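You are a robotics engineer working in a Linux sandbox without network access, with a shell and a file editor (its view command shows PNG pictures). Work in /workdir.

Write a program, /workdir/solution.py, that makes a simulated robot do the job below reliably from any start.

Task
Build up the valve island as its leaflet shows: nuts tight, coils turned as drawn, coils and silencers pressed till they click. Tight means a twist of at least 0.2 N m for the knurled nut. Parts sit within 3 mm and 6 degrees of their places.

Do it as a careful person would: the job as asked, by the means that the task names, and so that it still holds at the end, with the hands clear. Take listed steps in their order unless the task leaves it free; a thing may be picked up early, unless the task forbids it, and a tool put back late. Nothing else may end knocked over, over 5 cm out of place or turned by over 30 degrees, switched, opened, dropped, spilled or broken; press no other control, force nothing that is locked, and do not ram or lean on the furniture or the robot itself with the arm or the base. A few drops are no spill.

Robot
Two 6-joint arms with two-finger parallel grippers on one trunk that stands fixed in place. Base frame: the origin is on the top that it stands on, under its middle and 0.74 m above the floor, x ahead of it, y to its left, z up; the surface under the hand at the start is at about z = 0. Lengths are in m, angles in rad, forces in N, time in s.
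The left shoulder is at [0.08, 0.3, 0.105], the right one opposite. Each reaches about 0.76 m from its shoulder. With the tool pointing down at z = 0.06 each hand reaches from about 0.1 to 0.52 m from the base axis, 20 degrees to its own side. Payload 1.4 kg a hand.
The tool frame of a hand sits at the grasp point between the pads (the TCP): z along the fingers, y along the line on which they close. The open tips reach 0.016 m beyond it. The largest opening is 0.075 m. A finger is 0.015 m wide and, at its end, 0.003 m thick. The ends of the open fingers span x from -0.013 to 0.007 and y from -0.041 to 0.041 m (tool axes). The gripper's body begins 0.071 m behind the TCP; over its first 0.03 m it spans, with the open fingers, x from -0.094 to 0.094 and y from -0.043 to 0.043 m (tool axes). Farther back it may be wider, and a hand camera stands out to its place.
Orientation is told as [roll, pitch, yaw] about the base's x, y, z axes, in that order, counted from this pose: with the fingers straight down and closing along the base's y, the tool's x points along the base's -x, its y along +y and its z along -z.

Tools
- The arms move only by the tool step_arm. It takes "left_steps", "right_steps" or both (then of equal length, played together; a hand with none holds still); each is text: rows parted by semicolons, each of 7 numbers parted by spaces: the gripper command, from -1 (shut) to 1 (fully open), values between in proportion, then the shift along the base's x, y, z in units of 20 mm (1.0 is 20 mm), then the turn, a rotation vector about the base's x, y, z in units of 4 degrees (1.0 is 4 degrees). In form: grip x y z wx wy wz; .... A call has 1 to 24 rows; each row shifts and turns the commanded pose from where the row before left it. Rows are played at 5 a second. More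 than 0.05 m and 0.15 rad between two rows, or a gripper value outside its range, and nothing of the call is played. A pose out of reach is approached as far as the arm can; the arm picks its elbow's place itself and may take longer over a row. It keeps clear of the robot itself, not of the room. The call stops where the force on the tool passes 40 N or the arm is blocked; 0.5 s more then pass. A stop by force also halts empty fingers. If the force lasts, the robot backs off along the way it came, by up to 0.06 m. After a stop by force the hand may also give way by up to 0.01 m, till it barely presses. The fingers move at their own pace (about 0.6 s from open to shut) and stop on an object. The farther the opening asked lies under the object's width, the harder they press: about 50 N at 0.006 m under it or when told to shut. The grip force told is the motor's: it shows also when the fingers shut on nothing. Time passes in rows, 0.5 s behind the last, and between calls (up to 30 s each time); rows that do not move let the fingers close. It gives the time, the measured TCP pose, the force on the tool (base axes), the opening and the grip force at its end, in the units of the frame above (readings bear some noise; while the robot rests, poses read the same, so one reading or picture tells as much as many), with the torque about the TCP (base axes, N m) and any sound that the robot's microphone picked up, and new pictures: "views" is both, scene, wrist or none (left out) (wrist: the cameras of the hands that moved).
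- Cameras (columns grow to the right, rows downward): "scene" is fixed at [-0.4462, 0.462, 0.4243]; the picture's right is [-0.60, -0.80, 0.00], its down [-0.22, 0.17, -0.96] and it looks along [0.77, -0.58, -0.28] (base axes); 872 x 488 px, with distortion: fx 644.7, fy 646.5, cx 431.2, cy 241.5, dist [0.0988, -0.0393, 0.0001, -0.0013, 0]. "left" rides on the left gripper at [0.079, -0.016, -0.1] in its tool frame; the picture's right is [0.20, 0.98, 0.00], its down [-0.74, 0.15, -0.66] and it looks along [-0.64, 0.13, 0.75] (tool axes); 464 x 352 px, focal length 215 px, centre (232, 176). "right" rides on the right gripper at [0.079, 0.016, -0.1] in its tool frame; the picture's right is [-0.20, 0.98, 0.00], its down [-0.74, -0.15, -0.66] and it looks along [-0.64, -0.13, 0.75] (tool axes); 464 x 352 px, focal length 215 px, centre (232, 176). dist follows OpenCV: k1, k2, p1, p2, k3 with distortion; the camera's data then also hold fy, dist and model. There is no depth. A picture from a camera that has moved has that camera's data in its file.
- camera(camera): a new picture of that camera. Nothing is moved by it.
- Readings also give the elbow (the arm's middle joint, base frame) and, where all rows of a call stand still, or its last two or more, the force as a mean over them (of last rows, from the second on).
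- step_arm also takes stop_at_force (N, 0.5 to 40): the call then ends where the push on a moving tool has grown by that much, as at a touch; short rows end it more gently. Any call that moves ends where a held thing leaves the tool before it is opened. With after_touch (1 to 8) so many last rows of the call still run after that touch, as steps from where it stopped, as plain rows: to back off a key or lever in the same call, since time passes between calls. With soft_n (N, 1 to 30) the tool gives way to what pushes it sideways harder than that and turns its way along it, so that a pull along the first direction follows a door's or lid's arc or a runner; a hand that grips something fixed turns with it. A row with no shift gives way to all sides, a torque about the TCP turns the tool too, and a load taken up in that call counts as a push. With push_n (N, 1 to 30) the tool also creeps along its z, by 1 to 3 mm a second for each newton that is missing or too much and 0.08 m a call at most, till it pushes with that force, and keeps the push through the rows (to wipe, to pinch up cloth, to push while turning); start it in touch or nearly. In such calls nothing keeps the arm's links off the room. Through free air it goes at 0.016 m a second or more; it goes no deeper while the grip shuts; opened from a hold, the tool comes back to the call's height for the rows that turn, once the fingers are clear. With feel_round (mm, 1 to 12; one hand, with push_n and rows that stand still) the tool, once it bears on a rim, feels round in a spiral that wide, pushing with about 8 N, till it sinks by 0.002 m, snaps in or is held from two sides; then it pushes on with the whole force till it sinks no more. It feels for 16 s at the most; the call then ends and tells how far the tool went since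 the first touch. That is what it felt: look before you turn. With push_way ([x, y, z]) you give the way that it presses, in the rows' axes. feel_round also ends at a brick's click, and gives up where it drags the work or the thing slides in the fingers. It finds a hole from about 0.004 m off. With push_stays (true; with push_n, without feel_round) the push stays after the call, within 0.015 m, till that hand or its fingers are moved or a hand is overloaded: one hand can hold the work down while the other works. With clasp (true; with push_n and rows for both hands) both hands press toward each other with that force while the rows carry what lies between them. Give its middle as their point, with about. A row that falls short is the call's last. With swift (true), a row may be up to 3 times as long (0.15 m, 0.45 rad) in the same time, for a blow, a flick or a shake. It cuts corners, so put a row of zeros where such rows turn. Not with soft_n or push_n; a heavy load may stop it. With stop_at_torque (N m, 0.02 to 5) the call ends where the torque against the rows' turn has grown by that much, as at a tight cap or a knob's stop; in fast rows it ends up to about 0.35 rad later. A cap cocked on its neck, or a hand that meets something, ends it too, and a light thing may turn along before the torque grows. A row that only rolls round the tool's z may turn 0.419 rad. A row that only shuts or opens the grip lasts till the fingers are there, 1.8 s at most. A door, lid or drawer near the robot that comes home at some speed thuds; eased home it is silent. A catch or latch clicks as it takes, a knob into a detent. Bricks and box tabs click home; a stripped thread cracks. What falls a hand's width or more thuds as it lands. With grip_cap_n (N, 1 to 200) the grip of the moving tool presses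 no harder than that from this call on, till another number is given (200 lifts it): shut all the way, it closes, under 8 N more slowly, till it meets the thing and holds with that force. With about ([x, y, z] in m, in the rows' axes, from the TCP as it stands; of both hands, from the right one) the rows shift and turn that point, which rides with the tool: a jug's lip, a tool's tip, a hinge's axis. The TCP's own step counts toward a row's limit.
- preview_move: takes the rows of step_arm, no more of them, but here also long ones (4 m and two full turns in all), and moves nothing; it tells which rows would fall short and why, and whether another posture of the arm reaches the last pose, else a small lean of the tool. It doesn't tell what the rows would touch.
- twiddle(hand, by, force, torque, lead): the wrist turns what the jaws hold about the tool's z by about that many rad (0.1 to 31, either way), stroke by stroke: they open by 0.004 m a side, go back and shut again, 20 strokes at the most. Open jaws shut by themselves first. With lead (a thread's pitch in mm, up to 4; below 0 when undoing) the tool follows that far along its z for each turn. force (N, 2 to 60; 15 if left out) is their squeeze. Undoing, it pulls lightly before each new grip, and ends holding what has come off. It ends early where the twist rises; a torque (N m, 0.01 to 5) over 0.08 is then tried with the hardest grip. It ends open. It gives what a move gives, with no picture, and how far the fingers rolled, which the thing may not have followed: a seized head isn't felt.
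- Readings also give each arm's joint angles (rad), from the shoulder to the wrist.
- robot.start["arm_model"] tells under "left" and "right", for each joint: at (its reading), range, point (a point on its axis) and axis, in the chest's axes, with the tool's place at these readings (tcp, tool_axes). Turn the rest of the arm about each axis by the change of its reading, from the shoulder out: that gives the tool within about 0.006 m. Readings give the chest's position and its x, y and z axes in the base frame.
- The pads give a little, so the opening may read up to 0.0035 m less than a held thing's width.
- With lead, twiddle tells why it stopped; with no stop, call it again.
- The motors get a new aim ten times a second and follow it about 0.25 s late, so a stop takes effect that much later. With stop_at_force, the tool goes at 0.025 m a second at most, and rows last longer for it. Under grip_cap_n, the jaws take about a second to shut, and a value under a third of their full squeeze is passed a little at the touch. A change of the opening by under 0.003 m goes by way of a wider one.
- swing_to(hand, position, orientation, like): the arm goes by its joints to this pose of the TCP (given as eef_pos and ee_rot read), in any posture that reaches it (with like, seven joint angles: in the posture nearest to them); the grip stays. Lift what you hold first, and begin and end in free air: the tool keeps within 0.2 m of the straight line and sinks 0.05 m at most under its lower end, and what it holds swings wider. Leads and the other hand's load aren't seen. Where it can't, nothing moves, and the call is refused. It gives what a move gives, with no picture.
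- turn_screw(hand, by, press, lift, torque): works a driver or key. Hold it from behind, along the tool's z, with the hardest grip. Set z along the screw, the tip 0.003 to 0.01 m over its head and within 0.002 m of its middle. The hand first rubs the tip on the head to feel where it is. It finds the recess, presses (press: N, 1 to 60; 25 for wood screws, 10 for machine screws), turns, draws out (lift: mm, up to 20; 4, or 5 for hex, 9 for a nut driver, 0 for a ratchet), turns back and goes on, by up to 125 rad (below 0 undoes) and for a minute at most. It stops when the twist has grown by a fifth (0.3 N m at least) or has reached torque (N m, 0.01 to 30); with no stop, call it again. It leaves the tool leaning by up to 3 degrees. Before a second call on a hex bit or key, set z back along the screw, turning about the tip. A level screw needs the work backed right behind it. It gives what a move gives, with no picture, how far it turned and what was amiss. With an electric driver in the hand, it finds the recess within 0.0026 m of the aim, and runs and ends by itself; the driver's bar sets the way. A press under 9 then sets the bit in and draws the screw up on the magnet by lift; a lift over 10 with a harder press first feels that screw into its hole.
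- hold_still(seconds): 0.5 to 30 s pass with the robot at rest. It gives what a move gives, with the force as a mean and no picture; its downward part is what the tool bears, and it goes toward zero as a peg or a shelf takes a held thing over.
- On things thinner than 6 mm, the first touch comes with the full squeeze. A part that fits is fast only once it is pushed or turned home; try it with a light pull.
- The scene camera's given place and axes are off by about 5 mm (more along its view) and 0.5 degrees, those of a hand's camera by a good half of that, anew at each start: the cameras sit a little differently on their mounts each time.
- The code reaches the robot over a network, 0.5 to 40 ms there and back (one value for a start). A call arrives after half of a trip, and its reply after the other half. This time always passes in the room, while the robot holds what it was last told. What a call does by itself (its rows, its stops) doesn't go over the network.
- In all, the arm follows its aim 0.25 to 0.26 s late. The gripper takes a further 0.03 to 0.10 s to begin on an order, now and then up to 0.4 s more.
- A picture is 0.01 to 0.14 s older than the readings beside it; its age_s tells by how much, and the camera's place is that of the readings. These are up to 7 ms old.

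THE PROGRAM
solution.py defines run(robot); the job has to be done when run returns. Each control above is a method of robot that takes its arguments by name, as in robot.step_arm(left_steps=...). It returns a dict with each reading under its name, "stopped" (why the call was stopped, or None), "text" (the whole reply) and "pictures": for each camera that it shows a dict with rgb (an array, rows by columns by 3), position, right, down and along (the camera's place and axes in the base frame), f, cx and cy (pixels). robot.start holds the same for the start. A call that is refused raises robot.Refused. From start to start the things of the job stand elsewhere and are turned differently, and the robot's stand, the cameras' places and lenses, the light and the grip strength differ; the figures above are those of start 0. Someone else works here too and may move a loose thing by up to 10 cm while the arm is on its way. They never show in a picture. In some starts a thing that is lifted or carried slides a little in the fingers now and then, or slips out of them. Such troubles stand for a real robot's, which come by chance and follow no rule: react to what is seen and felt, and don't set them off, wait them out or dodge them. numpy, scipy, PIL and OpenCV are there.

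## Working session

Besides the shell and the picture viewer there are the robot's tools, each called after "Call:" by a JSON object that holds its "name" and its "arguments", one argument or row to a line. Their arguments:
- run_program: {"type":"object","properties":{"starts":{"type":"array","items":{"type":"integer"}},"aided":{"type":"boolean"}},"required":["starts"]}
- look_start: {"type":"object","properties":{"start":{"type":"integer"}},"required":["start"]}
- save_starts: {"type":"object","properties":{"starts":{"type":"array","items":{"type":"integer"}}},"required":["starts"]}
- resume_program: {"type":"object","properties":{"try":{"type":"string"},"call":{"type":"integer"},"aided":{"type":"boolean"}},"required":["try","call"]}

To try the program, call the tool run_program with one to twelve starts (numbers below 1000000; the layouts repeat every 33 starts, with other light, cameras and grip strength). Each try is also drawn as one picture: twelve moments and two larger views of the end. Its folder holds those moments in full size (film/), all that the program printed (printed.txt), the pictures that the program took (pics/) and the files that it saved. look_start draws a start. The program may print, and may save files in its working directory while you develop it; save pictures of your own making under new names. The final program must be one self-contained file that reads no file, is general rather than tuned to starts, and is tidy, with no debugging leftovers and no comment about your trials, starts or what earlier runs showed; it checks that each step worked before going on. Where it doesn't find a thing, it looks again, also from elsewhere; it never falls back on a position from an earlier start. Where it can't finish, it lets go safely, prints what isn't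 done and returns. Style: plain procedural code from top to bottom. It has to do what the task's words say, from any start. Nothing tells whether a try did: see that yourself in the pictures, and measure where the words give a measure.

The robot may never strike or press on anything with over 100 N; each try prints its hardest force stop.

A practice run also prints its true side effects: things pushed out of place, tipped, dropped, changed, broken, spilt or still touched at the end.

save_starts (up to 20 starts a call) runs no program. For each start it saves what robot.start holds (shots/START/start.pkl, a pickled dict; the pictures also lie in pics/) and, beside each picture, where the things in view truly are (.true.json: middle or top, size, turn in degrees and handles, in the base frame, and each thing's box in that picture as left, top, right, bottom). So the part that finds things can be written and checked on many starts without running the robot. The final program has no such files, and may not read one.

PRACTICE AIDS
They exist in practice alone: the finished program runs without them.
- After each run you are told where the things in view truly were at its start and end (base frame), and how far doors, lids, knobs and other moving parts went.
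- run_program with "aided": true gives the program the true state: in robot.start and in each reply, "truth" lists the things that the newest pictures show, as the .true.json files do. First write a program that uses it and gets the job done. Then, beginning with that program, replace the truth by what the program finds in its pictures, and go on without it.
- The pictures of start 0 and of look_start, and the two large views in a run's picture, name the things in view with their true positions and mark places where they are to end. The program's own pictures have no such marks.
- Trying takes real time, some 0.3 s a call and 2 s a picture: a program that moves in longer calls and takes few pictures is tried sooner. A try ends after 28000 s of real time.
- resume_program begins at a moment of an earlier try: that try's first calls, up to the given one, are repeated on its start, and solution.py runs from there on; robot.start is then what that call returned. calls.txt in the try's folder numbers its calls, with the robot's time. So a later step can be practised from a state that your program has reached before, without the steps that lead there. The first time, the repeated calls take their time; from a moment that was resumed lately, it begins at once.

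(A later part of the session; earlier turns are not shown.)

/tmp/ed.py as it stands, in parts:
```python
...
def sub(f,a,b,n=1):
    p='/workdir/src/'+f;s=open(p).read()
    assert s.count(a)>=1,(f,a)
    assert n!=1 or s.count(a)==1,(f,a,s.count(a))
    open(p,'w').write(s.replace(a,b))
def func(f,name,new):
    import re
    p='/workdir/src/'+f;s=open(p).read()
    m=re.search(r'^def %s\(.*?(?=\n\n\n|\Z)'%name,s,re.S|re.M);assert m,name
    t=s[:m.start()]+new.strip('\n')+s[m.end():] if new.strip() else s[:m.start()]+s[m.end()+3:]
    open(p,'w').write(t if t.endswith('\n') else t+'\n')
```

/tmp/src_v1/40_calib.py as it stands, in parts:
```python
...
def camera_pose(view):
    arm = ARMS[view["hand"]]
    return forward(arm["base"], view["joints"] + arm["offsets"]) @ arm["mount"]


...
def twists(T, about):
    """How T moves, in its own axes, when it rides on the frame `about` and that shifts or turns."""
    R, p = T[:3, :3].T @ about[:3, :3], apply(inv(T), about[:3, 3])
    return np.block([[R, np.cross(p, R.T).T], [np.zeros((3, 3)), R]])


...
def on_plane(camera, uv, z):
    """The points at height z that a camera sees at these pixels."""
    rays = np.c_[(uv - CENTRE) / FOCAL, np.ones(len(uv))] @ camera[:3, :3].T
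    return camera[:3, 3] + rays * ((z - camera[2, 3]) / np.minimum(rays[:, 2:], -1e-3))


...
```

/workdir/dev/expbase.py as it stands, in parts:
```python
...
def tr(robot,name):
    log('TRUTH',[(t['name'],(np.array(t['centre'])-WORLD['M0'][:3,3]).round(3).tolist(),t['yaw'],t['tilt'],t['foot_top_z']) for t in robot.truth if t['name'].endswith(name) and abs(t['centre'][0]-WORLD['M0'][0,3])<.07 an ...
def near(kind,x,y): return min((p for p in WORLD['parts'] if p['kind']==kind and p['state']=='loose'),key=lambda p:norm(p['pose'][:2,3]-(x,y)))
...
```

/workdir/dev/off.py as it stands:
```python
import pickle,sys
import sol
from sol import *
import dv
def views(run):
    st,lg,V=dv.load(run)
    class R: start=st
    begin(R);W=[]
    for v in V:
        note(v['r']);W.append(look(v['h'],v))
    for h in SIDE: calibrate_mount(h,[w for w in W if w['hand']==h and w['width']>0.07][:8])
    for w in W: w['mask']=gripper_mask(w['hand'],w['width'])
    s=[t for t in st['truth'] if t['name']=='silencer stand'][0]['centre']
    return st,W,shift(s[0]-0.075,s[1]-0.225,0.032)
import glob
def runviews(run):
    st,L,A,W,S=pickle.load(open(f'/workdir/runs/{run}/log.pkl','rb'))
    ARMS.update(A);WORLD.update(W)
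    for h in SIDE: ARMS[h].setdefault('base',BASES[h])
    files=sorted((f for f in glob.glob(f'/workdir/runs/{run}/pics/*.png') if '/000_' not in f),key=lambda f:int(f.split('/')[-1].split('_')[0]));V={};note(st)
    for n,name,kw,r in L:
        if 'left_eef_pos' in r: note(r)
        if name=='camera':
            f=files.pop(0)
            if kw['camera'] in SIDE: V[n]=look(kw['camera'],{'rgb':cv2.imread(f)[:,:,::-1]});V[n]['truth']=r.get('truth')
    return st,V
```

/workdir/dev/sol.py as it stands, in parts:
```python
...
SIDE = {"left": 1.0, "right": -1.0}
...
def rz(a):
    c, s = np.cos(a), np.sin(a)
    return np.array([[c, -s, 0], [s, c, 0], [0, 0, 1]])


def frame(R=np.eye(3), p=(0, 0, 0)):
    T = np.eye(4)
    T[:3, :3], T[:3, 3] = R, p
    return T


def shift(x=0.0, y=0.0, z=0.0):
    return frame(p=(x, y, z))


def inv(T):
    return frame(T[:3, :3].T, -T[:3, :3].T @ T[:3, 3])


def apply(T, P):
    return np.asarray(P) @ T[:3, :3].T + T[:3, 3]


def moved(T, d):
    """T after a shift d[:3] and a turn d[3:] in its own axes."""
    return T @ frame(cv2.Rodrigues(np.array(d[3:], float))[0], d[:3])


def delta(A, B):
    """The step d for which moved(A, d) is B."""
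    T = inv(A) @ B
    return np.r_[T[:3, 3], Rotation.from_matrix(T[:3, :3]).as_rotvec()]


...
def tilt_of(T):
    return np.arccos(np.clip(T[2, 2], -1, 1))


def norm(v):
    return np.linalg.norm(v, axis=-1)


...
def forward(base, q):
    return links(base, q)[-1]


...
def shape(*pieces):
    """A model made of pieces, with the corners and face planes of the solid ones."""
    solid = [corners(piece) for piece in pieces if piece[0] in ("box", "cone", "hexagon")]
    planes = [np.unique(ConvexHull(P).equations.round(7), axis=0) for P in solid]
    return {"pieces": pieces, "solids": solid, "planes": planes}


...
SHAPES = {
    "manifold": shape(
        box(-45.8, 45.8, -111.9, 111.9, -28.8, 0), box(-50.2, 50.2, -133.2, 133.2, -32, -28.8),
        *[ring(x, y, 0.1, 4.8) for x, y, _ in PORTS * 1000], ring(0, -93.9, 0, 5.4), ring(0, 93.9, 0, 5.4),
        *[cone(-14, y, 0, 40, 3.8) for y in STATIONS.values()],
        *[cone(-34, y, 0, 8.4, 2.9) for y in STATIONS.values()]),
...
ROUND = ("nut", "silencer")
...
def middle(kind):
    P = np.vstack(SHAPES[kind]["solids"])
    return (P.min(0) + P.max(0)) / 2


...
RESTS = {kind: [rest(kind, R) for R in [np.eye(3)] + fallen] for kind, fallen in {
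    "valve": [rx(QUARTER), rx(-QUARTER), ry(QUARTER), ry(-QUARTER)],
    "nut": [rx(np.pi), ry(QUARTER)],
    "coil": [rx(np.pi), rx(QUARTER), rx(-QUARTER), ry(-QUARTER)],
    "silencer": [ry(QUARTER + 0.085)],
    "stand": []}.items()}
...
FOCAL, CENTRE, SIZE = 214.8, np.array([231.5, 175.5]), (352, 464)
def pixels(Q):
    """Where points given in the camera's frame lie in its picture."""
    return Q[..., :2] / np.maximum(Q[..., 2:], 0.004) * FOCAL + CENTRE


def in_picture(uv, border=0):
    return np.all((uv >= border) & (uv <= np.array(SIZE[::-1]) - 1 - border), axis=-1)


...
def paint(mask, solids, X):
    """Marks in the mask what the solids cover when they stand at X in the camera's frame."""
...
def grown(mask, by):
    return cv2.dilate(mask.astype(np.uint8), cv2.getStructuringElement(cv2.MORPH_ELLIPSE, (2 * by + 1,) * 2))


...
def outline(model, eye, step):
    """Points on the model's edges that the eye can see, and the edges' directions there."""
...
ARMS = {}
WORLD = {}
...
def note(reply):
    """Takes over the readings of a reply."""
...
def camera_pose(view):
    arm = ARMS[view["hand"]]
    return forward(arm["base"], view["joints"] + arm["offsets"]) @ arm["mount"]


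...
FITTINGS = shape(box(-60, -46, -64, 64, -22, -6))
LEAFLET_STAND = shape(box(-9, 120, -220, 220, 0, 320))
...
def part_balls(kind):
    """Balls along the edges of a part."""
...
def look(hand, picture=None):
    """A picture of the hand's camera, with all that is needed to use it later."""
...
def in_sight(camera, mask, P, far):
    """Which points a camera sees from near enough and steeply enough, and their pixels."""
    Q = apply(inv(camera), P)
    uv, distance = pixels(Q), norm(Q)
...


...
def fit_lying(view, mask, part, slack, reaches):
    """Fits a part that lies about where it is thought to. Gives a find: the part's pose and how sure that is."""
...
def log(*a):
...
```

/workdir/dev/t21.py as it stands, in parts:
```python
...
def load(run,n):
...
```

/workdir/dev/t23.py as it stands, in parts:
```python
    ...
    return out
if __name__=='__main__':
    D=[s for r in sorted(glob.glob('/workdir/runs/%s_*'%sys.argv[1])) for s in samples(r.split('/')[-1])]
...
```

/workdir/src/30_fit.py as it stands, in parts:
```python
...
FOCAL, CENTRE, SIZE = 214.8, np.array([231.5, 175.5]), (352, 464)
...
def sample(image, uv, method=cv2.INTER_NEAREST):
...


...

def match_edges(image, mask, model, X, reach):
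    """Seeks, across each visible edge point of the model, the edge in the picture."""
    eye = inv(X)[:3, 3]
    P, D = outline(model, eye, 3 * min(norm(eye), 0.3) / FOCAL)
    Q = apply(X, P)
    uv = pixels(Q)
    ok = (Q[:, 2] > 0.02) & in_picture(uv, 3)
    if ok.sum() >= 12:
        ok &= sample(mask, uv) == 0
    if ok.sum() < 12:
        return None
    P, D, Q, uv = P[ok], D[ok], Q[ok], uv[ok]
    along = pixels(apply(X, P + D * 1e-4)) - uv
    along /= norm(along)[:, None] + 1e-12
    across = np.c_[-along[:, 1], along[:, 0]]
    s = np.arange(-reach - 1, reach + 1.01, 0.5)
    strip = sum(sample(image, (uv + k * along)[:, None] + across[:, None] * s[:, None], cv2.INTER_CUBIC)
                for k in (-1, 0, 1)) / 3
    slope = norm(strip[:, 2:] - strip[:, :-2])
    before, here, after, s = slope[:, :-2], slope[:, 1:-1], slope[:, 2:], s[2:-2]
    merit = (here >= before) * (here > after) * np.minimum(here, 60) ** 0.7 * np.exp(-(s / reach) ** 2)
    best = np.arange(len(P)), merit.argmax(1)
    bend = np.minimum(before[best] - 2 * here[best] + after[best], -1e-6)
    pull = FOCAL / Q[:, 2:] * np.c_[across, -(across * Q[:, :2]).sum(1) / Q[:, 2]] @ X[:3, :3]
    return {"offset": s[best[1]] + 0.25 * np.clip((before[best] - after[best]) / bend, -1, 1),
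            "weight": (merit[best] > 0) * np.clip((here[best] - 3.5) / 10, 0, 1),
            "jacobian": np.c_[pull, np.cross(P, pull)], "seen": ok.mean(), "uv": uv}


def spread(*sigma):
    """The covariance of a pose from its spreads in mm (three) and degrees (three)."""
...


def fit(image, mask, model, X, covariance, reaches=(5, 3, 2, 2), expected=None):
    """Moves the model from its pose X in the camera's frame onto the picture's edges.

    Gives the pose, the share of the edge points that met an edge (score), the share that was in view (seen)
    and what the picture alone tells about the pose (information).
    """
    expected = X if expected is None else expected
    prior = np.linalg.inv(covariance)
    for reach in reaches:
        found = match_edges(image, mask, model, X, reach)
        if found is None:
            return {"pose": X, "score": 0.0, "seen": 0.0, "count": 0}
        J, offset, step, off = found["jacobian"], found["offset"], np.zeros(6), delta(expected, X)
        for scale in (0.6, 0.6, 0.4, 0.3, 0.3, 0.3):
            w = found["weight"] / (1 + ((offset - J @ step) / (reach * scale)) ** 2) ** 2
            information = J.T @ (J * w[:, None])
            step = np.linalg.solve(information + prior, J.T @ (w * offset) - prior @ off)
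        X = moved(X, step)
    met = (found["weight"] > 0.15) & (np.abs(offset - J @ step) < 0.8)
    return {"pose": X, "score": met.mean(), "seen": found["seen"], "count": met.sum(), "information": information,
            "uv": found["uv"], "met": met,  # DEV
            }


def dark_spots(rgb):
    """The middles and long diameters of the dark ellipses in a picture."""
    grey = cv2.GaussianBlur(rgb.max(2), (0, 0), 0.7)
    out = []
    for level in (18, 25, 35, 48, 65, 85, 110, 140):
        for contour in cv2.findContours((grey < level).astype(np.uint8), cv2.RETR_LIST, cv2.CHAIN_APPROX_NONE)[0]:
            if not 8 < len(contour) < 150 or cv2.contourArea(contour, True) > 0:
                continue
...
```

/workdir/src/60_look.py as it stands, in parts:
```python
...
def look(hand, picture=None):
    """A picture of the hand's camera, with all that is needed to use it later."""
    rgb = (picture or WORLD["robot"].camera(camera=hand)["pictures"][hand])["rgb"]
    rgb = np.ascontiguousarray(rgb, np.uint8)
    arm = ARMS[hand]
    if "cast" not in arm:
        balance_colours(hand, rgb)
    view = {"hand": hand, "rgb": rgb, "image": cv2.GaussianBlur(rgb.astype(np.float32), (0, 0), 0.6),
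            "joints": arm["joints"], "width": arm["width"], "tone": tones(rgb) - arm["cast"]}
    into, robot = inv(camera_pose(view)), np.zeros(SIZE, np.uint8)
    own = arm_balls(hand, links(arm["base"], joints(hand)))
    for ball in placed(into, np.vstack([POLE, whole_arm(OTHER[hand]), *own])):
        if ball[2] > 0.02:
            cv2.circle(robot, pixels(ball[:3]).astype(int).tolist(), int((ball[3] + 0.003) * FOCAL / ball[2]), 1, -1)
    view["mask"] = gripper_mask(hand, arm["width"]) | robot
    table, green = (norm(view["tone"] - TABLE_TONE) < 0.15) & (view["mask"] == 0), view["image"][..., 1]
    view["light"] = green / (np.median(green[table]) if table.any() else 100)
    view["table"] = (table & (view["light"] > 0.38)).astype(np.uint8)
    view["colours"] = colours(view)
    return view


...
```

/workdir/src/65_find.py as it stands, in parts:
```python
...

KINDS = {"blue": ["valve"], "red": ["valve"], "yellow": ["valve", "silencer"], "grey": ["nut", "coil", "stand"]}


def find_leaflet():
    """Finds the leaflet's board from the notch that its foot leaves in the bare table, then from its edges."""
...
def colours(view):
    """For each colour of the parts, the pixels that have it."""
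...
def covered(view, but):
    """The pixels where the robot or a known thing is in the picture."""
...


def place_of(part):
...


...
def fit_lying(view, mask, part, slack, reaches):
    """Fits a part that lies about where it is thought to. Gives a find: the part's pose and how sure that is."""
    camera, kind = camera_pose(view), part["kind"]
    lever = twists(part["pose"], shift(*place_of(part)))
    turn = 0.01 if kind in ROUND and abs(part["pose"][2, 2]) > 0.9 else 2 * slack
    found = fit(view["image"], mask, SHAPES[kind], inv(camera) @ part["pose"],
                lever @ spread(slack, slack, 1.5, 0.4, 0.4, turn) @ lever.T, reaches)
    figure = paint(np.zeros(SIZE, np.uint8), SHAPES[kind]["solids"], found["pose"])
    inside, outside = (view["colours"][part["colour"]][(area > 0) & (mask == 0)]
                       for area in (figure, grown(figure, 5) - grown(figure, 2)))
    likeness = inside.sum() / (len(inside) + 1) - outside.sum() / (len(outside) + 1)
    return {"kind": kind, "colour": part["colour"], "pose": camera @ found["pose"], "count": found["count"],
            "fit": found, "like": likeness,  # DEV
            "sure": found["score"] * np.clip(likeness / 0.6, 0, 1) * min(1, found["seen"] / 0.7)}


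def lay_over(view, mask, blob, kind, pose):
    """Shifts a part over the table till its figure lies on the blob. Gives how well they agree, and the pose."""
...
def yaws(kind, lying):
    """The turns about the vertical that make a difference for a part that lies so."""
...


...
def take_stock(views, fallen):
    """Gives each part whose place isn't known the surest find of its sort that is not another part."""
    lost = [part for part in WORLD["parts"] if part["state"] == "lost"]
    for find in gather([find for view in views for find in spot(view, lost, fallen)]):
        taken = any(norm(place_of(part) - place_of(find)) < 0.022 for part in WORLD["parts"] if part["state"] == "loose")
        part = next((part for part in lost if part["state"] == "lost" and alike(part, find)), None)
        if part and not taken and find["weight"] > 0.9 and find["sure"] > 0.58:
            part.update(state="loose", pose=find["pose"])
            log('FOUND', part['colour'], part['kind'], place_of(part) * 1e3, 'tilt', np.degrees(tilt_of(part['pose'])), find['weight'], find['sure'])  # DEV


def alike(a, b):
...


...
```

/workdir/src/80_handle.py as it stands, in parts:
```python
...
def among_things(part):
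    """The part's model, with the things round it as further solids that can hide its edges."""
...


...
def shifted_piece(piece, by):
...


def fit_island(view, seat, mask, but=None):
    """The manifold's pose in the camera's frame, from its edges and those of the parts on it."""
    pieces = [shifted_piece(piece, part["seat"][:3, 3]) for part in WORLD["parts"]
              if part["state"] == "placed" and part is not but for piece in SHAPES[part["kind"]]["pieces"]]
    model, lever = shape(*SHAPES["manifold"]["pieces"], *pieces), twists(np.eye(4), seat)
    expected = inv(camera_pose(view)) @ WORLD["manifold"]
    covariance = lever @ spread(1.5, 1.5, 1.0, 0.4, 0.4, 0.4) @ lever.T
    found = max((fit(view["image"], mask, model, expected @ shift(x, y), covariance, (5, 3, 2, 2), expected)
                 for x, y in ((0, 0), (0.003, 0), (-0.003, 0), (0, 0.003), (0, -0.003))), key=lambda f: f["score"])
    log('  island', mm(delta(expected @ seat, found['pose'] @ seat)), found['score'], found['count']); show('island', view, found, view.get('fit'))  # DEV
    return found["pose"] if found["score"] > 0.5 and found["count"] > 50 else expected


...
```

View /tmp/m.png

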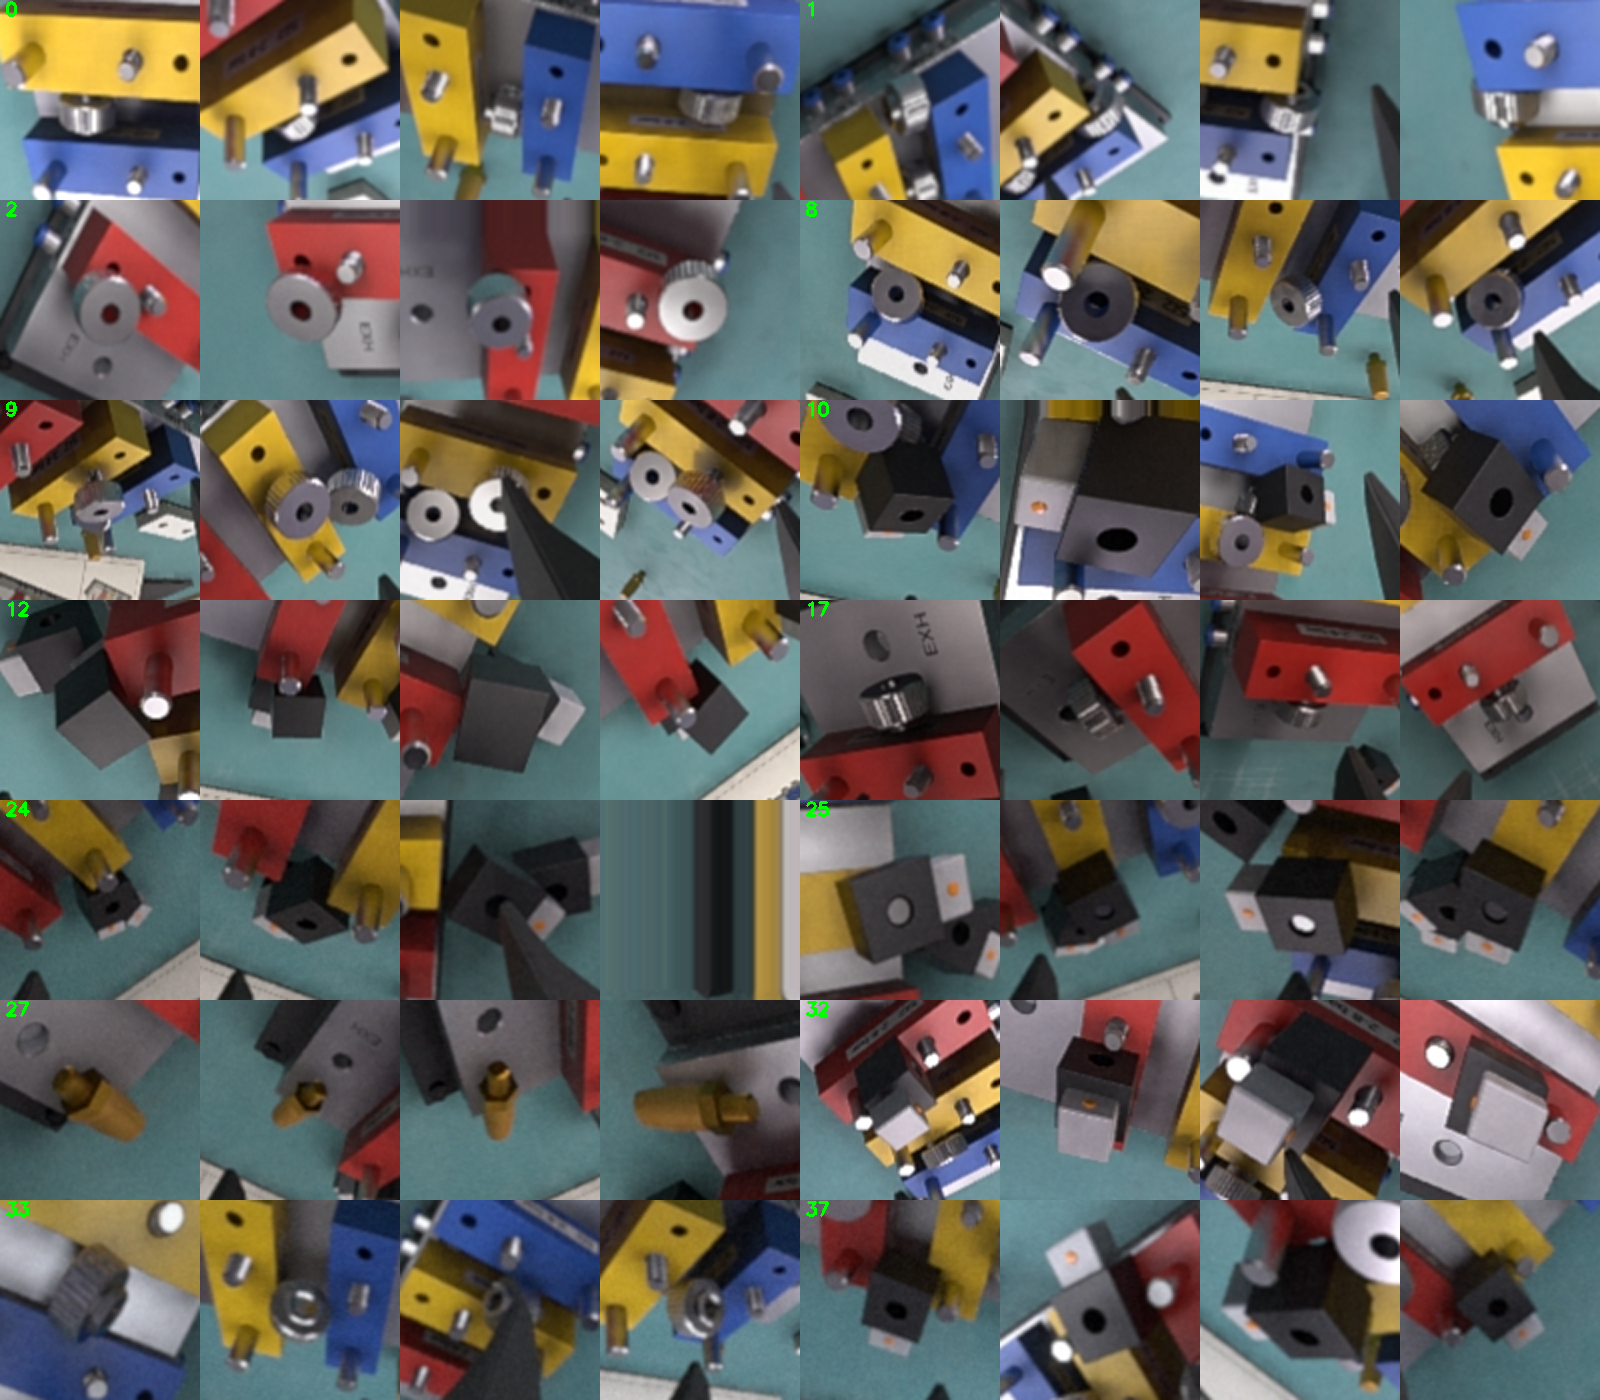

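```bash
cd /workdir/dev && cat > t25.py <<'E'
from off import *
import sys
def edges(view):
    return cv2.Canny(view['image'].round().astype(np.uint8),20,45,L2gradient=True)>0
def explained(view,mask,kind,X):
    fig=grown(paint(np.zeros(SIZE,np.uint8),SHAPES[kind]['solids'],X),1)
    E=np.argwhere(edges(view)&(fig>0)&(mask==0))[:,::-1]
    eye=inv(X)[:3,3];P=pixels(apply(X,outline(SHAPES[kind],eye,norm(eye)/FOCAL)[0]))
    return (cdist(E,P).min(1)<1.5).mean() if len(E) else 0
for run in sys.argv[1:]:
    st,V=runviews(run);cnt={}
    for n,v in V.items():
        C=camera_pose(v)
        for t in v['truth']:
            k=t['name'].split()[-1]
            if k not in('nut','coil') or t['foot_top_z'][0]>.001 or 5<t['tilt']<175: continue
            key=(k,t['tilt']>90)
            if not in_sight(C,grown(v['mask'],25),np.array([t['centre']]),.33)[0][0] or not in_picture(pixels(apply(inv(C),t['centre'])),25) or cnt.get(key,0)>=(8 if key[1] else 3) or (not key[1] and n%7): continue
            cnt[key]=cnt.get(key,0)+1;out=[]
            for r in (0,1):
                fs=[fit_lying(v,v['mask'],dict(kind=k,colour='grey',pose=frame(rz(np.radians(t['yaw']+y)),(t['centre'][0]+dx,t['centre'][1]+dy,0))@RESTS[k][r]),5,(5,3,2,2)) for y in ((0,90,180,270) if k=='coil' else (0,)) for dx,dy in((0,0),(.004,0),(-.004,0),(0,.004),(0,-.004))]
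                f=max(fs,key=lambda f:f['sure']);e=explained(v,v['mask'],k,inv(C)@f['pose']);out+=[f['sure'],e]
            a,b=out[0]*out[1],out[2]*out[3]
            print(run[4:],n,k,'FLIP' if key[1] else 'up  ','d%.2f'%norm(C[:3,3]-t['centre']),np.round(out,2),'%.2f %.2f'%(a,b),'ok' if (b>a)==key[1] else 'WRONG')
E
(python3 t25.py 018_start8 019_start5 > /tmp/a.txt 2>&1 &  python3 t25.py 019_start12 019_start4 > /tmp/b.txt 2>&1; wait); cat /tmp/a.txt /tmp/b.txt
```

```text
Shell command timed out.
Tool interaction exceeded 880.0 seconds.
```

```bash

```

```text
(no output)
```

```bash
pkill -f t25.py; free -m; cat /tmp/a.txt /tmp/b.txt; df -h /workdir | tail -1
```

```text
               total        used        free      shared  buff/cache   available
Mem:            3984         272        3809          13          54        3712
Swap:              0           0           0
/dev/vda        252G  3.4G   78G   5% /
```

```bash
cd /workdir/dev && cat >> off.py <<'E'

class Lazy(dict):
    def __getitem__(s,n):
        r,h,f,t=dict.__getitem__(s,n);note(r)
        v=look(h,{'rgb':cv2.imread(f)[:,:,::-1]});v['truth']=t
        return v
    def items(s): return ((n,s[n]) for n in s)
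    def truth(s,n): return dict.__getitem__(s,n)[3]
def runviews(run):
    st,L,A,W,S=pickle.load(open(f'/workdir/runs/{run}/log.pkl','rb'))
    ARMS.update(A);WORLD.update(W)
    files=sorted((f for f in glob.glob(f'/workdir/runs/{run}/pics/*.png') if '/000_' not in f),key=lambda f:int(f.split('/')[-1].split('_')[0]));V=Lazy();last=st
    for n,name,kw,r in L:
        if 'left_eef_pos' in r: last=r
        if name=='camera':
            f=files.pop(0)
            if kw['camera'] in SIDE: V[n]=(last,kw['camera'],f,r.get('truth'))
    return st,V
E
sed -i 's/    for n,v in V.items():/    for n in V:\n        if n%7 and not any(t["tilt"]>170 for t in V.truth(n)): continue\n        v=V[n]/' t25.py
export OMP_NUM_THREADS=1 OPENBLAS_NUM_THREADS=1; timeout 250 python3 -u t25.py 018_start8 019_start5 019_start12 019_start4
```

```text
start8 91 coil up   d0.31 [0.94 0.95 0.88 0.89] 0.89 0.78 ok
start8 336 nut up   d0.25 [0.91 1.   0.64 0.95] 0.91 0.61 ok
start8 336 nut up   d0.22 [0.84 0.99 0.48 0.88] 0.84 0.42 ok
start8 336 coil up   d0.21 [0.97 0.97 0.76 0.8 ] 0.94 0.61 ok
start8 336 coil up   d0.28 [0.88 0.99 0.8  0.8 ] 0.87 0.64 ok
start8 350 nut up   d0.24 [0.88 0.98 0.48 0.95] 0.86 0.46 ok
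start8 367 nut FLIP d0.24 [0.74 0.71 0.67 0.9 ] 0.52 0.61 ok
start8 373 nut FLIP d0.19 [0.69 0.57 0.8  0.87] 0.39 0.69 ok
start8 375 nut FLIP d0.16 [0.79 0.54 0.75 0.8 ] 0.42 0.60 ok
start5 28 coil up   d0.29 [0.88 0.99 0.71 0.84] 0.87 0.60 ok
start5 91 coil up   d0.27 [0.89 0.95 0.77 0.79] 0.85 0.61 ok
start5 175 coil up   d0.29 [0.91 0.99 0.84 0.87] 0.90 0.73 ok
start5 175 nut up   d0.31 [0.78 0.88 0.53 0.91] 0.69 0.48 ok
start5 203 nut up   d0.27 [0.72 0.87 0.36 0.83] 0.63 0.30 ok
start5 245 nut up   d0.20 [0.75 0.85 0.51 0.89] 0.64 0.45 ok
start12 28 nut up   d0.29 [0.87 0.9  0.47 0.86] 0.79 0.41 ok
start12 91 nut up   d0.29 [0.87 0.94 0.44 0.92] 0.82 0.41 ok
start12 98 nut up   d0.29 [0.9  0.94 0.44 0.91] 0.85 0.40 ok
start12 168 coil up   d0.31 [0.9  1.   0.86 0.93] 0.90 0.80 ok
start12 287 coil up   d0.17 [0.88 0.99 0.78 0.86] 0.87 0.67 ok
start12 306 coil FLIP d0.30 [0.84 1.   0.98 1.  ] 0.84 0.98 ok
start12 315 coil up   d0.15 [0.89 0.96 0.75 0.84] 0.85 0.63 ok
start12 325 coil FLIP d0.25 [0.71 0.86 0.92 0.98] 0.61 0.91 ok
start12 325 coil FLIP d0.27 [0.73 1.   0.97 1.  ] 0.73 0.97 ok
start12 327 coil FLIP d0.27 [0.57 1.   0.8  1.  ] 0.57 0.80 ok
start12 327 coil FLIP d0.31 [0.6  0.98 0.76 1.  ] 0.59 0.76 ok
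start12 329 coil FLIP d0.30 [0.2  0.73 0.36 0.78] 0.15 0.28 ok
start12 331 coil FLIP d0.24 [0.35 0.95 0.41 0.94] 0.33 0.39 ok
start12 331 coil FLIP d0.25 [0.62 0.98 0.85 1.  ] 0.61 0.85 ok
start4 42 nut up   d0.25 [0.93 0.94 0.55 0.94] 0.87 0.52 ok
start4 42 nut up   d0.29 [0.94 0.94 0.46 0.89] 0.88 0.41 ok
start4 42 coil up   d0.31 [0.91 0.99 0.84 0.9 ] 0.91 0.76 ok
start4 77 coil up   d0.31 [0.95 0.97 0.82 0.8 ] 0.92 0.65 ok
start4 98 coil up   d0.33 [0.95 0.99 0.84 0.88] 0.94 0.74 ok
start4 168 nut up   d0.29 [0.84 0.94 0.19 0.66] 0.79 0.12 ok
start4 313 coil FLIP d0.28 [0.78 0.94 0.86 0.94] 0.73 0.81 ok
start4 315 coil FLIP d0.15 [0.6  0.73 0.8  0.86] 0.44 0.69 ok
start4 317 coil FLIP d0.12 [0.6  0.69 0.76 0.83] 0.41 0.63 ok
start4 325 coil FLIP d0.27 [0.7  0.96 0.82 1.  ] 0.67 0.81 ok
start4 327 coil FLIP d0.26 [0.72 0.87 1.   0.99] 0.63 0.99 ok
start4 329 coil FLIP d0.14 [0.61 0.72 0.78 0.81] 0.44 0.63 ok
start4 340 coil FLIP d0.31 [0.76 0.99 0.89 1.  ] 0.75 0.88 ok
start4 343 coil FLIP d0.14 [0.58 0.72 0.76 0.81] 0.42 0.61 ok
```

```bash
cd /workdir/dev && cat > /tmp/e.py <<'E'
from ed import *
func('30_fit.py','fit','''
def fit(image, mask, model, X, covariance, reaches=(5, 3, 2, 2), expected=None):
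    """Moves the model from its pose X in the camera's frame onto the picture's edges."""
    return fit_jointly([(image, mask, np.eye(4))], model, X, covariance, reaches, expected)


def fit_jointly(pictures, model, X, covariance, reaches, expected=None):
    """Fits the model in several pictures, each with its mask and the transform into its camera's frame.

    Gives the pose, the share of the edge points that met an edge (score), their count, the share that was in
    view (seen) and what the pictures alone tell about the pose (information).
    """
    expected = X if expected is None else expected
    prior = np.linalg.inv(covariance)
    for reach in reaches:
        matches = list(filter(None, (match_edges(image, mask, model, into @ X, reach) for image, mask, into in pictures)))
        if not matches:
            return {"pose": X, "score": 0.0, "seen": 0.0, "count": 0, "points": 0}
        J, offset, weight = (np.concatenate([m[name] for m in matches]) for name in ("jacobian", "offset", "weight"))
        step, off = np.zeros(6), delta(expected, X)
        for scale in (0.6, 0.6, 0.4, 0.3, 0.3, 0.3):
            w = weight / (1 + ((offset - J @ step) / (reach * scale)) ** 2) ** 2
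            information = J.T @ (J * w[:, None])
            step = np.linalg.solve(information + prior, J.T @ (w * offset) - prior @ off)
        X = moved(X, step)
    met = (weight > 0.15) & (np.abs(offset - J @ step) < 0.8)
    return {"pose": X, "score": met.mean(), "seen": np.mean([m["seen"] for m in matches]), "count": met.sum(),
            "points": len(met), "information": information,
            "uv": matches[0]["uv"], "met": met,  # DEV
            }
''')
sub('60_look.py','''    view["colours"] = colours(view)
''','''    view["colours"] = colours(view)
    view["edges"] = cv2.Canny(view["image"].round().astype(np.uint8), 20, 45, L2gradient=True) > 0
''')
sub('40_calib.py','''    return forward(arm["base"], view["joints"] + arm["offsets"]) @ arm["mount"]
''','''    return view.get("correction", np.eye(4)) @ forward(arm["base"], view["joints"] + arm["offsets"]) @ arm["mount"]
''')
sub('30_fit.py','def match_edges(','''def traced(model, X):
    """The pixels along the edges that the camera sees of a model."""
    eye, lines = inv(X)[:3, 3], np.zeros(SIZE, np.uint8)
    uv = pixels(apply(X, outline(model, eye, min(norm(eye), 0.3) / FOCAL)[0]))
    lines[tuple(np.rint(uv[in_picture(uv)]).astype(int).T[::-1])] = 1
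    return cv2.dilate(lines, np.ones((3, 3)))


def match_edges(''')
sub('65_find.py','''    return {"kind": kind, "colour": part["colour"], "pose": camera @ found["pose"], "count": found["count"],
            "fit": found, "like": likeness,  # DEV
            "sure": found["score"] * np.clip(likeness / 0.6, 0, 1) * min(1, found["seen"] / 0.7)}
''','''    sure = found["score"] * np.clip(likeness / 0.6, 0, 1) * min(1, found["seen"] / 0.7)
    own = traced(SHAPES[kind], found["pose"])[view["edges"] & (grown(figure, 1) > mask)]
    return {"kind": kind, "colour": part["colour"], "pose": camera @ found["pose"], "sure": sure,
            "weight": (max(0.0, sure - 0.3) * (own.sum() + 1) / (len(own) + 1)) ** 2 * np.sqrt(found["count"])}
''')
sub('65_find.py','''    """Fits a part that lies about where it is thought to. Gives a find: the part's pose and how sure that is."""
''','''    """Fits a part that lies about where it is thought to.

    Gives a find: the part's pose, how sure that is, and a weight that falls with edges that the part can't explain.
    """
''')
func('65_find.py','spot','''
def spot(view, mask, wanted, fallen):
    """The finds of the wanted parts in a view; with `fallen`, also of those that don't stand upright."""
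    camera, finds = camera_pose(view), []
    for colour, kind in sorted({(part["colour"], part["kind"]) for part in wanted}):
        count, labels, stats, centres = cv2.connectedComponentsWithStats(view["colours"][colour] & ~mask)
        places = on_plane(camera, np.nan_to_num(centres), middle(kind)[2])
        near = in_sight(camera, np.zeros(SIZE, np.uint8), places, 0.48)[0]
        for label in (k for k in range(1, count) if near[k] and stats[k, 4] > 30):
            blob, place = (labels == label).astype(np.uint8), shift(*places[label, :2])
            size = paint(np.zeros(SIZE, np.uint8), SHAPES[kind]["solids"], inv(camera) @ place).sum()
            for lying in RESTS[kind][:None if fallen else 1] if 0.3 * size < stats[label, 4] < 2.8 * size else ():
                guesses = [lay_over(view, mask, blob, kind, place @ frame(rz(yaw)) @ lying) for yaw in yaws(kind, lying)]
                fits = [fit_lying(view, mask, {"kind": kind, "colour": colour, "pose": pose}, 5, (5, 3, 2, 2))
                        for overlap, pose in sorted(guesses, key=lambda g: -g[0])[:8 if fallen else 4] if overlap > 0.4]
                finds += sorted((f for f in fits if f["sure"] > 0.4), key=lambda f: -f["weight"])[:1 + fallen]
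    return finds
''')
func('65_find.py','gather','''
def apart(kind, A, B):
    """How far two poses of a part are from each other, with its turn counted at 3 cm from its middle."""
    axes = [2] if kind in ROUND else [0, 2]
    return norm((A - B)[:3] @ np.r_[middle(kind), 1]) + 0.03 * norm((A - B)[:3, axes].T).max()


def gather(views, wanted, fallen):
    """Tries each different find of any view in all views that show its place. Gives them, the weightiest first."""
    masks = [covered(view, [part for part in WORLD["parts"] if part["state"] == "loose"]) for view in views]
    finds, out = [find for view, mask in zip(views, masks) for find in spot(view, mask, wanted, fallen)], []
    for find in sorted(finds, key=lambda find: -find["weight"]):
        if not any(alike(find, other) and apart(find["kind"], find["pose"], other["pose"]) < 0.015 for other in out):
            weights = [fit_lying(view, mask, find, 5, (6, 4, 3, 2, 2))["weight"] for view, mask in zip(views, masks)
                       if in_sight(camera_pose(view), view["mask"], place_of(find)[None], 0.48)[0][0]]
            out.append(dict(find, weight=max(find["weight"], sum(weights))))
    return sorted(out, key=lambda find: -find["weight"])
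''')
sub('65_find.py','gather([find for view in views for find in spot(view, lost, fallen)])','gather(views, lost, fallen)')
sub('65_find.py','''KINDS = {"blue": ["valve"], "red": ["valve"], "yellow": ["valve", "silencer"], "grey": ["nut", "coil", "stand"]}


''','')
E
PYTHONPATH=. python3 /tmp/e.py; cat > ../src/67_hunt.py <<'E'
# ---------------------------------------------------------------- finding a part that lies anyhow on or by the island

def known_scene(camera, colour):
    """For each pixel: how far off the known things are, whether they may show this colour, and their edges."""
    rays = np.dstack([(np.mgrid[:SIZE[0], :SIZE[1]].T[..., ::-1].swapaxes(0, 1) - CENTRE) / FOCAL, np.ones(SIZE)])
    depth, coloured, edges = np.ones(SIZE), np.zeros(SIZE, bool), np.zeros(SIZE, np.uint8)
    for T, model in things():
        X = inv(camera) @ T
        own = next((part["colour"] for part in WORLD["parts"] if part["pose"] is T), "grey")
        for k, (P, E) in enumerate(zip(model["solids"], model["planes"])):
            at, E = np.nonzero(paint(np.zeros(SIZE, np.uint8), [P], X)), E @ inv(X)
            slope = rays[at] @ E[:, :3].T
            distance = np.where(slope < -1e-6, -E[:, 3] / np.minimum(slope, -1e-6), 0).max(1)
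            shows = "grey" if model is SHAPES["valve"] and k else own
            coloured[at] = np.where(distance < depth[at], shows == colour or model in (FITTINGS, LEAFLET_STAND), coloured[at])
            depth[at] = np.minimum(depth[at], distance)
    return depth, coloured


def clues(view, colour):
    """For each pixel, how much it speaks for a strange part of this colour, and how far off the known things are."""
    camera = camera_pose(view)
    depth, coloured = known_scene(camera, colour)
    view["known"] = grown(traced(island_shape(), inv(camera) @ WORLD["manifold"]), 1)
    others = [part for part in WORLD["parts"] if part["state"] == "loose"]
    busy = np.zeros(SIZE, np.uint8)
    for T, model in things():
        if model is not SHAPES["manifold"]:
            paint(busy, model["solids"][model is SHAPES["valve"]:], inv(camera) @ T)
    strange = view["edges"] & ((view["known"] | view["mask"]) == 0)
    edgy = np.exp(-(cv2.distanceTransform((~strange).astype(np.uint8), cv2.DIST_L2, 5) / 2.5) ** 2)
    like = grown(view["colours"][colour], 1) > 0
    evidence = np.where(like, 0.8 * (grown(coloured, 2) == 0) - 0.3, -1.0) + edgy * np.where(grown(busy, 2), 0.4, 1.0)
    evidence[(view["mask"] > 0) | np.pad(np.zeros(np.subtract(SIZE, 2), bool), 1, constant_values=True)] = 0
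    return np.dstack([cv2.GaussianBlur(evidence, (0, 0), 1.0) * (evidence != 0), depth]).astype(np.float32)


def likely_poses(part, views, centre):
    """Breeds poses of the part round a point that suit the clues of all views and rest on what is there."""
    kind, chance = part["kind"], np.random.default_rng(0)
    cloud = (chance.permutation(part_balls(kind))[:64, :3] - middle(kind)).astype(np.float32)
    maps = [(inv(camera_pose(view)).astype(np.float32), clues(view, part["colour"])) for view in views]
    relief = np.zeros((600, 600), np.float32)
    for P in sorted((apply(T, P) for T, model in things() for P in model["solids"]), key=lambda P: P[:, 2].max()):
        cv2.fillConvexPoly(relief, cv2.convexHull(((P - centre)[:, :2] * 1000 + 300).astype(np.int32)), P[:, 2].max())
    relief = cv2.erode(relief, np.ones((3, 3)))

    def rate(turns, places):
        P = cloud @ turns.as_matrix().astype(np.float32).swapaxes(1, 2) + places[:, None].astype(np.float32)
        over = P[..., 2] - sample(relief, (P - centre)[..., :2] * 1000 + 300)
        total = -2 * (over < -0.003).mean(1) - 30 * (over.min(1) - 0.005).clip(0)
        for into, clue in maps:
            Q = apply(into, P)
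            evidence, depth = np.moveaxis(sample(clue, pixels(Q)), -1, 0)
            total += (evidence * (Q[..., 2] < depth + 0.002)).mean(1) / len(maps)
        return total

    turns = Rotation.random(30000, chance)
    places = chance.uniform((-0.12, -0.12, 0.005), (0.12, 0.12, 0.1), (30000, 3)) + centre * (1, 1, 0)
    for stray, wobble in ((5, 1.5), (4, 1.0), (3, 0.6), (2, 0.3), (1.5, 0.2), (1, 0.1), (0.7, 0.06), (0, 0)):
        best = np.argsort(-rate(turns, places))[:3000]
        axes = turns[best].as_matrix()[:, :, [2] if kind in ROUND else [0, 2]]
        crowd = np.tril(cdist(places[best], places[best]) < 0.012, -1).sum(1)
        niches = np.c_[places[best] / 0.008, axes.reshape(len(best), -1) / 0.5]
        best = best[np.argsort(np.arange(len(best)) + 3 * crowd + 400 * np.tril(cdist(niches, niches) < 1, -1).sum(1))]
        best = best[:300].repeat(30) if stray else best[:60]
        turns = Rotation.from_rotvec(chance.normal(0, wobble, (len(best), 3)) * chance.uniform(size=(len(best), 1))) * turns[best]
        places = places[best] + chance.normal(0, stray / 1000, (len(best), 3))
    return [frame(R, place) @ shift(*-middle(kind)) for R, place in zip(turns.as_matrix(), places)], rate


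def hunt(part, views, centre):
    kind = part["kind"]
    poses, rate = likely_poses(part, views, centre)
    pictures = [(view["image"], view["mask"], inv(camera_pose(view))) for view in views]

    def judge(pose):
        lever = twists(pose, shift(*apply(pose, middle(kind))))
        found = fit_jointly(pictures, among_things(dict(part, pose=pose)), pose, lever @ spread(4, 4, 4, 15, 15, 15) @ lever.T, (5, 4, 3, 2, 2))
        found["clue"] = rate(Rotation.from_matrix(found["pose"][None, :3, :3]), apply(found["pose"], middle(kind))[None])[0]
        found["merit"] = found["count"] / (found["points"] + 40) + 0.5 * found["clue"]
        return found

    fits = sorted(map(judge, poses), key=lambda f: -f["merit"])
    about = shift(*middle(kind))
    fits += [judge(fits[0]["pose"] @ about @ frame(R) @ inv(about)) for R in Rotation.create_group("O").as_matrix()]
    return sorted(fits, key=lambda f: -f["merit"])


E
cat > /tmp/e.py <<'E'
from ed import *
sub('80_handle.py','''def fit_island(view, seat, mask, but=None):
    """The manifold's pose in the camera's frame, from its edges and those of the parts on it."""
    pieces = [shifted_piece(piece, part["seat"][:3, 3]) for part in WORLD["parts"]
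              if part["state"] == "placed" and part is not but for piece in SHAPES[part["kind"]]["pieces"]]
    model, lever = shape(*SHAPES["manifold"]["pieces"], *pieces), twists(np.eye(4), seat)
''','''def island_shape(but=None):
    """The manifold with the parts that are on it."""
    return shape(*SHAPES["manifold"]["pieces"],
                 *[shifted_piece(piece, part["seat"][:3, 3]) for part in WORLD["parts"]
                   if part["state"] == "placed" and part is not but for piece in SHAPES[part["kind"]]["pieces"]])


def fit_island(view, seat, mask, but=None):
    """The manifold's pose in the camera's frame, from its edges and those of the parts on it."""
    model, lever = island_shape(but), twists(np.eye(4), seat)
''')
sub('67_hunt.py','model in (FITTINGS, LEAFLET_STAND)','model is FITTINGS or model is LEAFLET_STAND')
E
PYTHONPATH=. python3 /tmp/e.py; python3 build.py; cat > t26.py <<'E'
from off import *
import sys,time
np.set_printoptions(precision=2,suppress=True,linewidth=200)
def prep(s,extra=()):
    ARMS.update(s['A']);WORLD.update(s['W']);WORLD['parts']=list(s['W']['parts'])+list(extra);V=[]
    for r in s['views']:
        ARMS[r['hand']].update(joints=r['joints'],width=r['width']);v=look(r['hand'],r);v['mask']=r['mask'];V.append(v)
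    return V,WORLD['parts'][s['j']]
def tile(V,part,pose,c,txt):
    ims=[]
    for v in V[:4]:
        C=camera_pose(v);uv=pixels(apply(inv(C),c))
        im=cv2.resize(cv2.getRectSubPix(v['rgb'][:,:,::-1].copy(),(100,100),tuple(map(float,uv))),None,fx=2,fy=2,interpolation=cv2.INTER_CUBIC)
        X=inv(C)@pose
        for p in pixels(apply(X,outline(among_things(dict(part,pose=pose)),inv(X)[:3,3],.002)[0])):
            q=((p-uv+50)*2-.5).round().astype(int)
            if 0<=q.min() and q.max()<200: im[q[1],q[0]]=(0,255,0)
        ims.append(im)
    return cv2.putText(np.hstack(ims),txt,(5,15),0,.6,(0,255,0),2)
if __name__=='__main__':
  D=pickle.load(open(sys.argv[1],'rb'));extra={}
  for i in range(int(sys.argv[2]),min(len(D),int(sys.argv[3]))):
    s=D[i];t=s['truth'];V,part=prep(s,extra.setdefault(s['run'],[]));c=place_of(part)
    if t is None: continue
    t0=time.time()
    for v in V: v['correction']=WORLD['manifold']@inv(camera_pose(v)@fit_island(v,inv(WORLD['manifold'])@shift(c[0],c[1],.05),v['mask']))
    F=hunt(part,V,c);f=F[0];pl=lambda f:apply(f['pose'],middle(part['kind']))
    rival=next((g for g in F if norm(pl(g)-pl(f))>.02),None);rel=(apply(inv(WORLD['manifold']),t['centre'])*1e3).round()
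    print(i,s['kind'],rel,t['tilt'],'| err',((pl(f)-t['centre'])*1e3).round(),'tilt %.0f merit %.2f score %.2f n %d clue %.2f rival %.2f t%.0f'%(np.degrees(tilt_of(f['pose'])),f['merit'],f['score'],f['count'],f['clue'],rival['merit'] if rival else 0,time.time()-t0),flush=True)
    if norm(pl(f)-t['centre'])<.015: extra[s['run']].append(dict(part,state='loose',pose=f['pose']))
    cv2.imwrite('/tmp/h%02d.png'%i,tile(V,part,f['pose'],pl(f),str(i)))
E
export OMP_NUM_THREADS=1 OPENBLAS_NUM_THREADS=1; (timeout 500 python3 t26.py drops019.pkl 0 22 > /tmp/a.txt 2>&1 &  timeout 500 python3 t26.py drops019.pkl 22 99 > /tmp/b.txt 2>&1; wait); cat /tmp/a.txt /tmp/b.txt
```

```text
0 nut [ 9. 24. 13.] 90 | err [ 4.  0. -0.] tilt 88 merit 0.67 score 0.68 n 150 clue 0.19 rival 0.38 t6
1 nut [-45.  28.  13.] 90 | err [16. -4.  8.] tilt 130 merit 0.49 score 0.38 n 124 clue 0.31 rival 0.27 t6
2 nut [-36. -62.  36.] 0 | err [  8.  85. -15.] tilt 125 merit 0.57 score 0.55 n 65 clue 0.32 rival 0.55 t5
3 coil [-92. 308. -18.] 90 | err [  97. -124.   15.] tilt 112 merit 0.11 score 0.46 n 6 clue -0.00 rival 0.00 t4
4 coil [210.  49. -19.] 0 | err [-130. -156.    9.] tilt 106 merit 0.33 score 0.55 n 64 clue -0.15 rival 0.24 t6
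5 coil [ -30. -223.  -19.] 0 | err [-9. 22. 14.] tilt 56 merit 0.62 score 0.47 n 113 clue 0.42 rival 0.00 t5
6 silencer [-11.  86.  22.] 0 | err [ 4. -0.  0.] tilt 1 merit 0.93 score 0.75 n 249 clue 0.52 rival 0.00 t6
7 silencer [ -12. -204.  -23.] 96 | err [ 4. -1. -1.] tilt 92 merit 0.83 score 0.70 n 105 clue 0.54 rival 0.00 t5
8 nut [14. 29. 31.] 43 | err [ 0. -2.  0.] tilt 44 merit 0.95 score 0.85 n 200 clue 0.45 rival 0.00 t6
9 nut [-15.   2.  44.] 0 | err [ -0. -94. -33.] tilt 99 merit 0.57 score 0.43 n 183 clue 0.34 rival 0.00 t6
10 coil [26. 27. 37.] 24 | err [ 0. -2.  0.] tilt 24 merit 0.88 score 0.79 n 418 clue 0.30 rival 0.38 t7
11 coil [ 85. -44. -18.] 90 | err [ 0. -1. -0.] tilt 90 merit 1.07 score 0.84 n 246 clue 0.68 rival 0.00 t7
12 coil [ 57. -36.  19.] 79 | err [ 1. -1. -1.] tilt 80 merit 0.82 score 0.82 n 258 clue 0.20 rival 0.00 t8
13 silencer [-74. 149. -23.] 97 | err [ 1. -2.  1.] tilt 100 merit 0.88 score 0.63 n 145 clue 0.68 rival 0.00 t5
14 silencer [132. -80. -23.] 97 | err [ 3. -2. -0.] tilt 79 merit 0.63 score 0.73 n 61 clue 0.27 rival 0.00 t6
15 nut [32. 25. 13.] 90 | err [-0.  4.  2.] tilt 105 merit 0.56 score 0.52 n 141 clue 0.21 rival 0.00 t6
16 nut [-8. 27. 13.] 90 | err [ 96. -87. -33.] tilt 67 merit 0.82 score 0.57 n 125 clue 0.68 rival 0.00 t5
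17 nut [ -8. -75.  13.] 90 | err [ 97.  15. -33.] tilt 94 merit 0.95 score 0.76 n 133 clue 0.66 rival 0.00 t5
18 coil [156.   6. -19.] 180 | err [-5.  0.  2.] tilt 90 merit 0.89 score 0.71 n 158 clue 0.57 rival 0.68 t6
19 coil [ 78. -53. -19.] 180 | err [ 2.  1. -1.] tilt 180 merit 1.24 score 0.87 n 324 clue 0.91 rival 0.00 t6
20 coil [ 126. -164.  -19.] 0 | err [ 2.  0. -0.] tilt 0 merit 0.95 score 0.74 n 226 clue 0.60 rival 0.48 t6
21 silencer [ -53. -235.  -23.] 97 | err [6. 2. 4.] tilt 118 merit 0.99 score 0.82 n 137 clue 0.65 rival 0.00 t5
22 nut [-17.  50.  44.] 0 | err [  7. -24. -24.] tilt 120 merit 0.52 score 0.52 n 96 clue 0.18 rival 0.40 t6
23 nut [-102.  -55.  -19.] 90 | err [ 4. -2.  0.] tilt 82 merit 0.80 score 0.62 n 116 clue 0.57 rival 0.00 t5
24 coil [ 70. -21.  10.] 10 | err [-3.  2. -9.] tilt 95 merit 0.56 score 0.54 n 117 clue 0.22 rival 0.28 t7
25 coil [33.  1. 42.] 0 | err [ 69. -27. -49.] tilt 57 merit 0.56 score 0.42 n 123 clue 0.38 rival 0.52 t7
26 silencer [-1. 76. 22.] 0 | err [ 3. -0.  1.] tilt 3 merit 0.92 score 0.83 n 206 clue 0.41 rival 0.00 t6
27 silencer [ 31. -99.   9.] 97 | err [ 3. -0.  1.] tilt 100 merit 1.17 score 0.76 n 234 clue 1.00 rival 0.00 t6
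28 nut [ 5. 23. 32.] 43 | err [ 11.   1. -13.] tilt 119 merit 0.63 score 0.48 n 165 clue 0.39 rival 0.57 t6
29 nut [ -762. -2087.  -759.] 90 | err [ 770. 2108.  785.] tilt 146 merit 0.75 score 0.55 n 213 clue 0.49 rival 0.00 t6
30 coil [129. 166. -19.] 180 | err [ 5. -0. -1.] tilt 179 merit 0.99 score 0.92 n 203 clue 0.43 rival 0.85 t6
31 coil [  67. -158.  -19.] 0 | err [ 3. -1. -0.] tilt 3 merit 1.09 score 0.92 n 226 clue 0.60 rival 0.00 t6
32 coil [  6. -51.  52.] 85 | err [ 2. -2. -1.] tilt 95 merit 0.64 score 0.49 n 282 clue 0.35 rival 0.51 t7
33 nut [-5. 27. 37.] 113 | err [ 5. -4. -6.] tilt 137 merit 0.60 score 0.44 n 185 clue 0.39 rival 0.00 t6
34 nut [-40. -20.  13.] 90 | err [ 6. -5.  5.] tilt 121 merit 0.44 score 0.43 n 147 clue 0.10 rival 0.34 t6
35 nut [-18. -48.  43.] 0 | err [ 4. -2. -1.] tilt 119 merit 0.53 score 0.35 n 163 clue 0.41 rival 0.00 t7
36 coil [-172.  199.  -19.] 0 | err [225. -22.  30.] tilt 132 merit 0.46 score 0.52 n 155 clue 0.00 rival 0.45 t6
37 coil [ 37. -23.  41.] 0 | err [ 7.  1. -4.] tilt 94 merit 0.49 score 0.29 n 131 clue 0.44 rival 0.00 t8
38 coil [  45. -174.  -18.] 90 | err [ 6. -2. -2.] tilt 92 merit 1.00 score 0.74 n 222 clue 0.70 rival 0.56 t6
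39 silencer [-2. 84. 22.] 0 | err [ 2. -1.  0.] tilt 1 merit 0.91 score 0.71 n 205 clue 0.57 rival 0.00 t6
40 silencer [  37. -151.  -23.] 97 | err [ 4. -1.  2.] tilt 101 merit 0.98 score 0.66 n 153 clue 0.84 rival 0.00 t6
```

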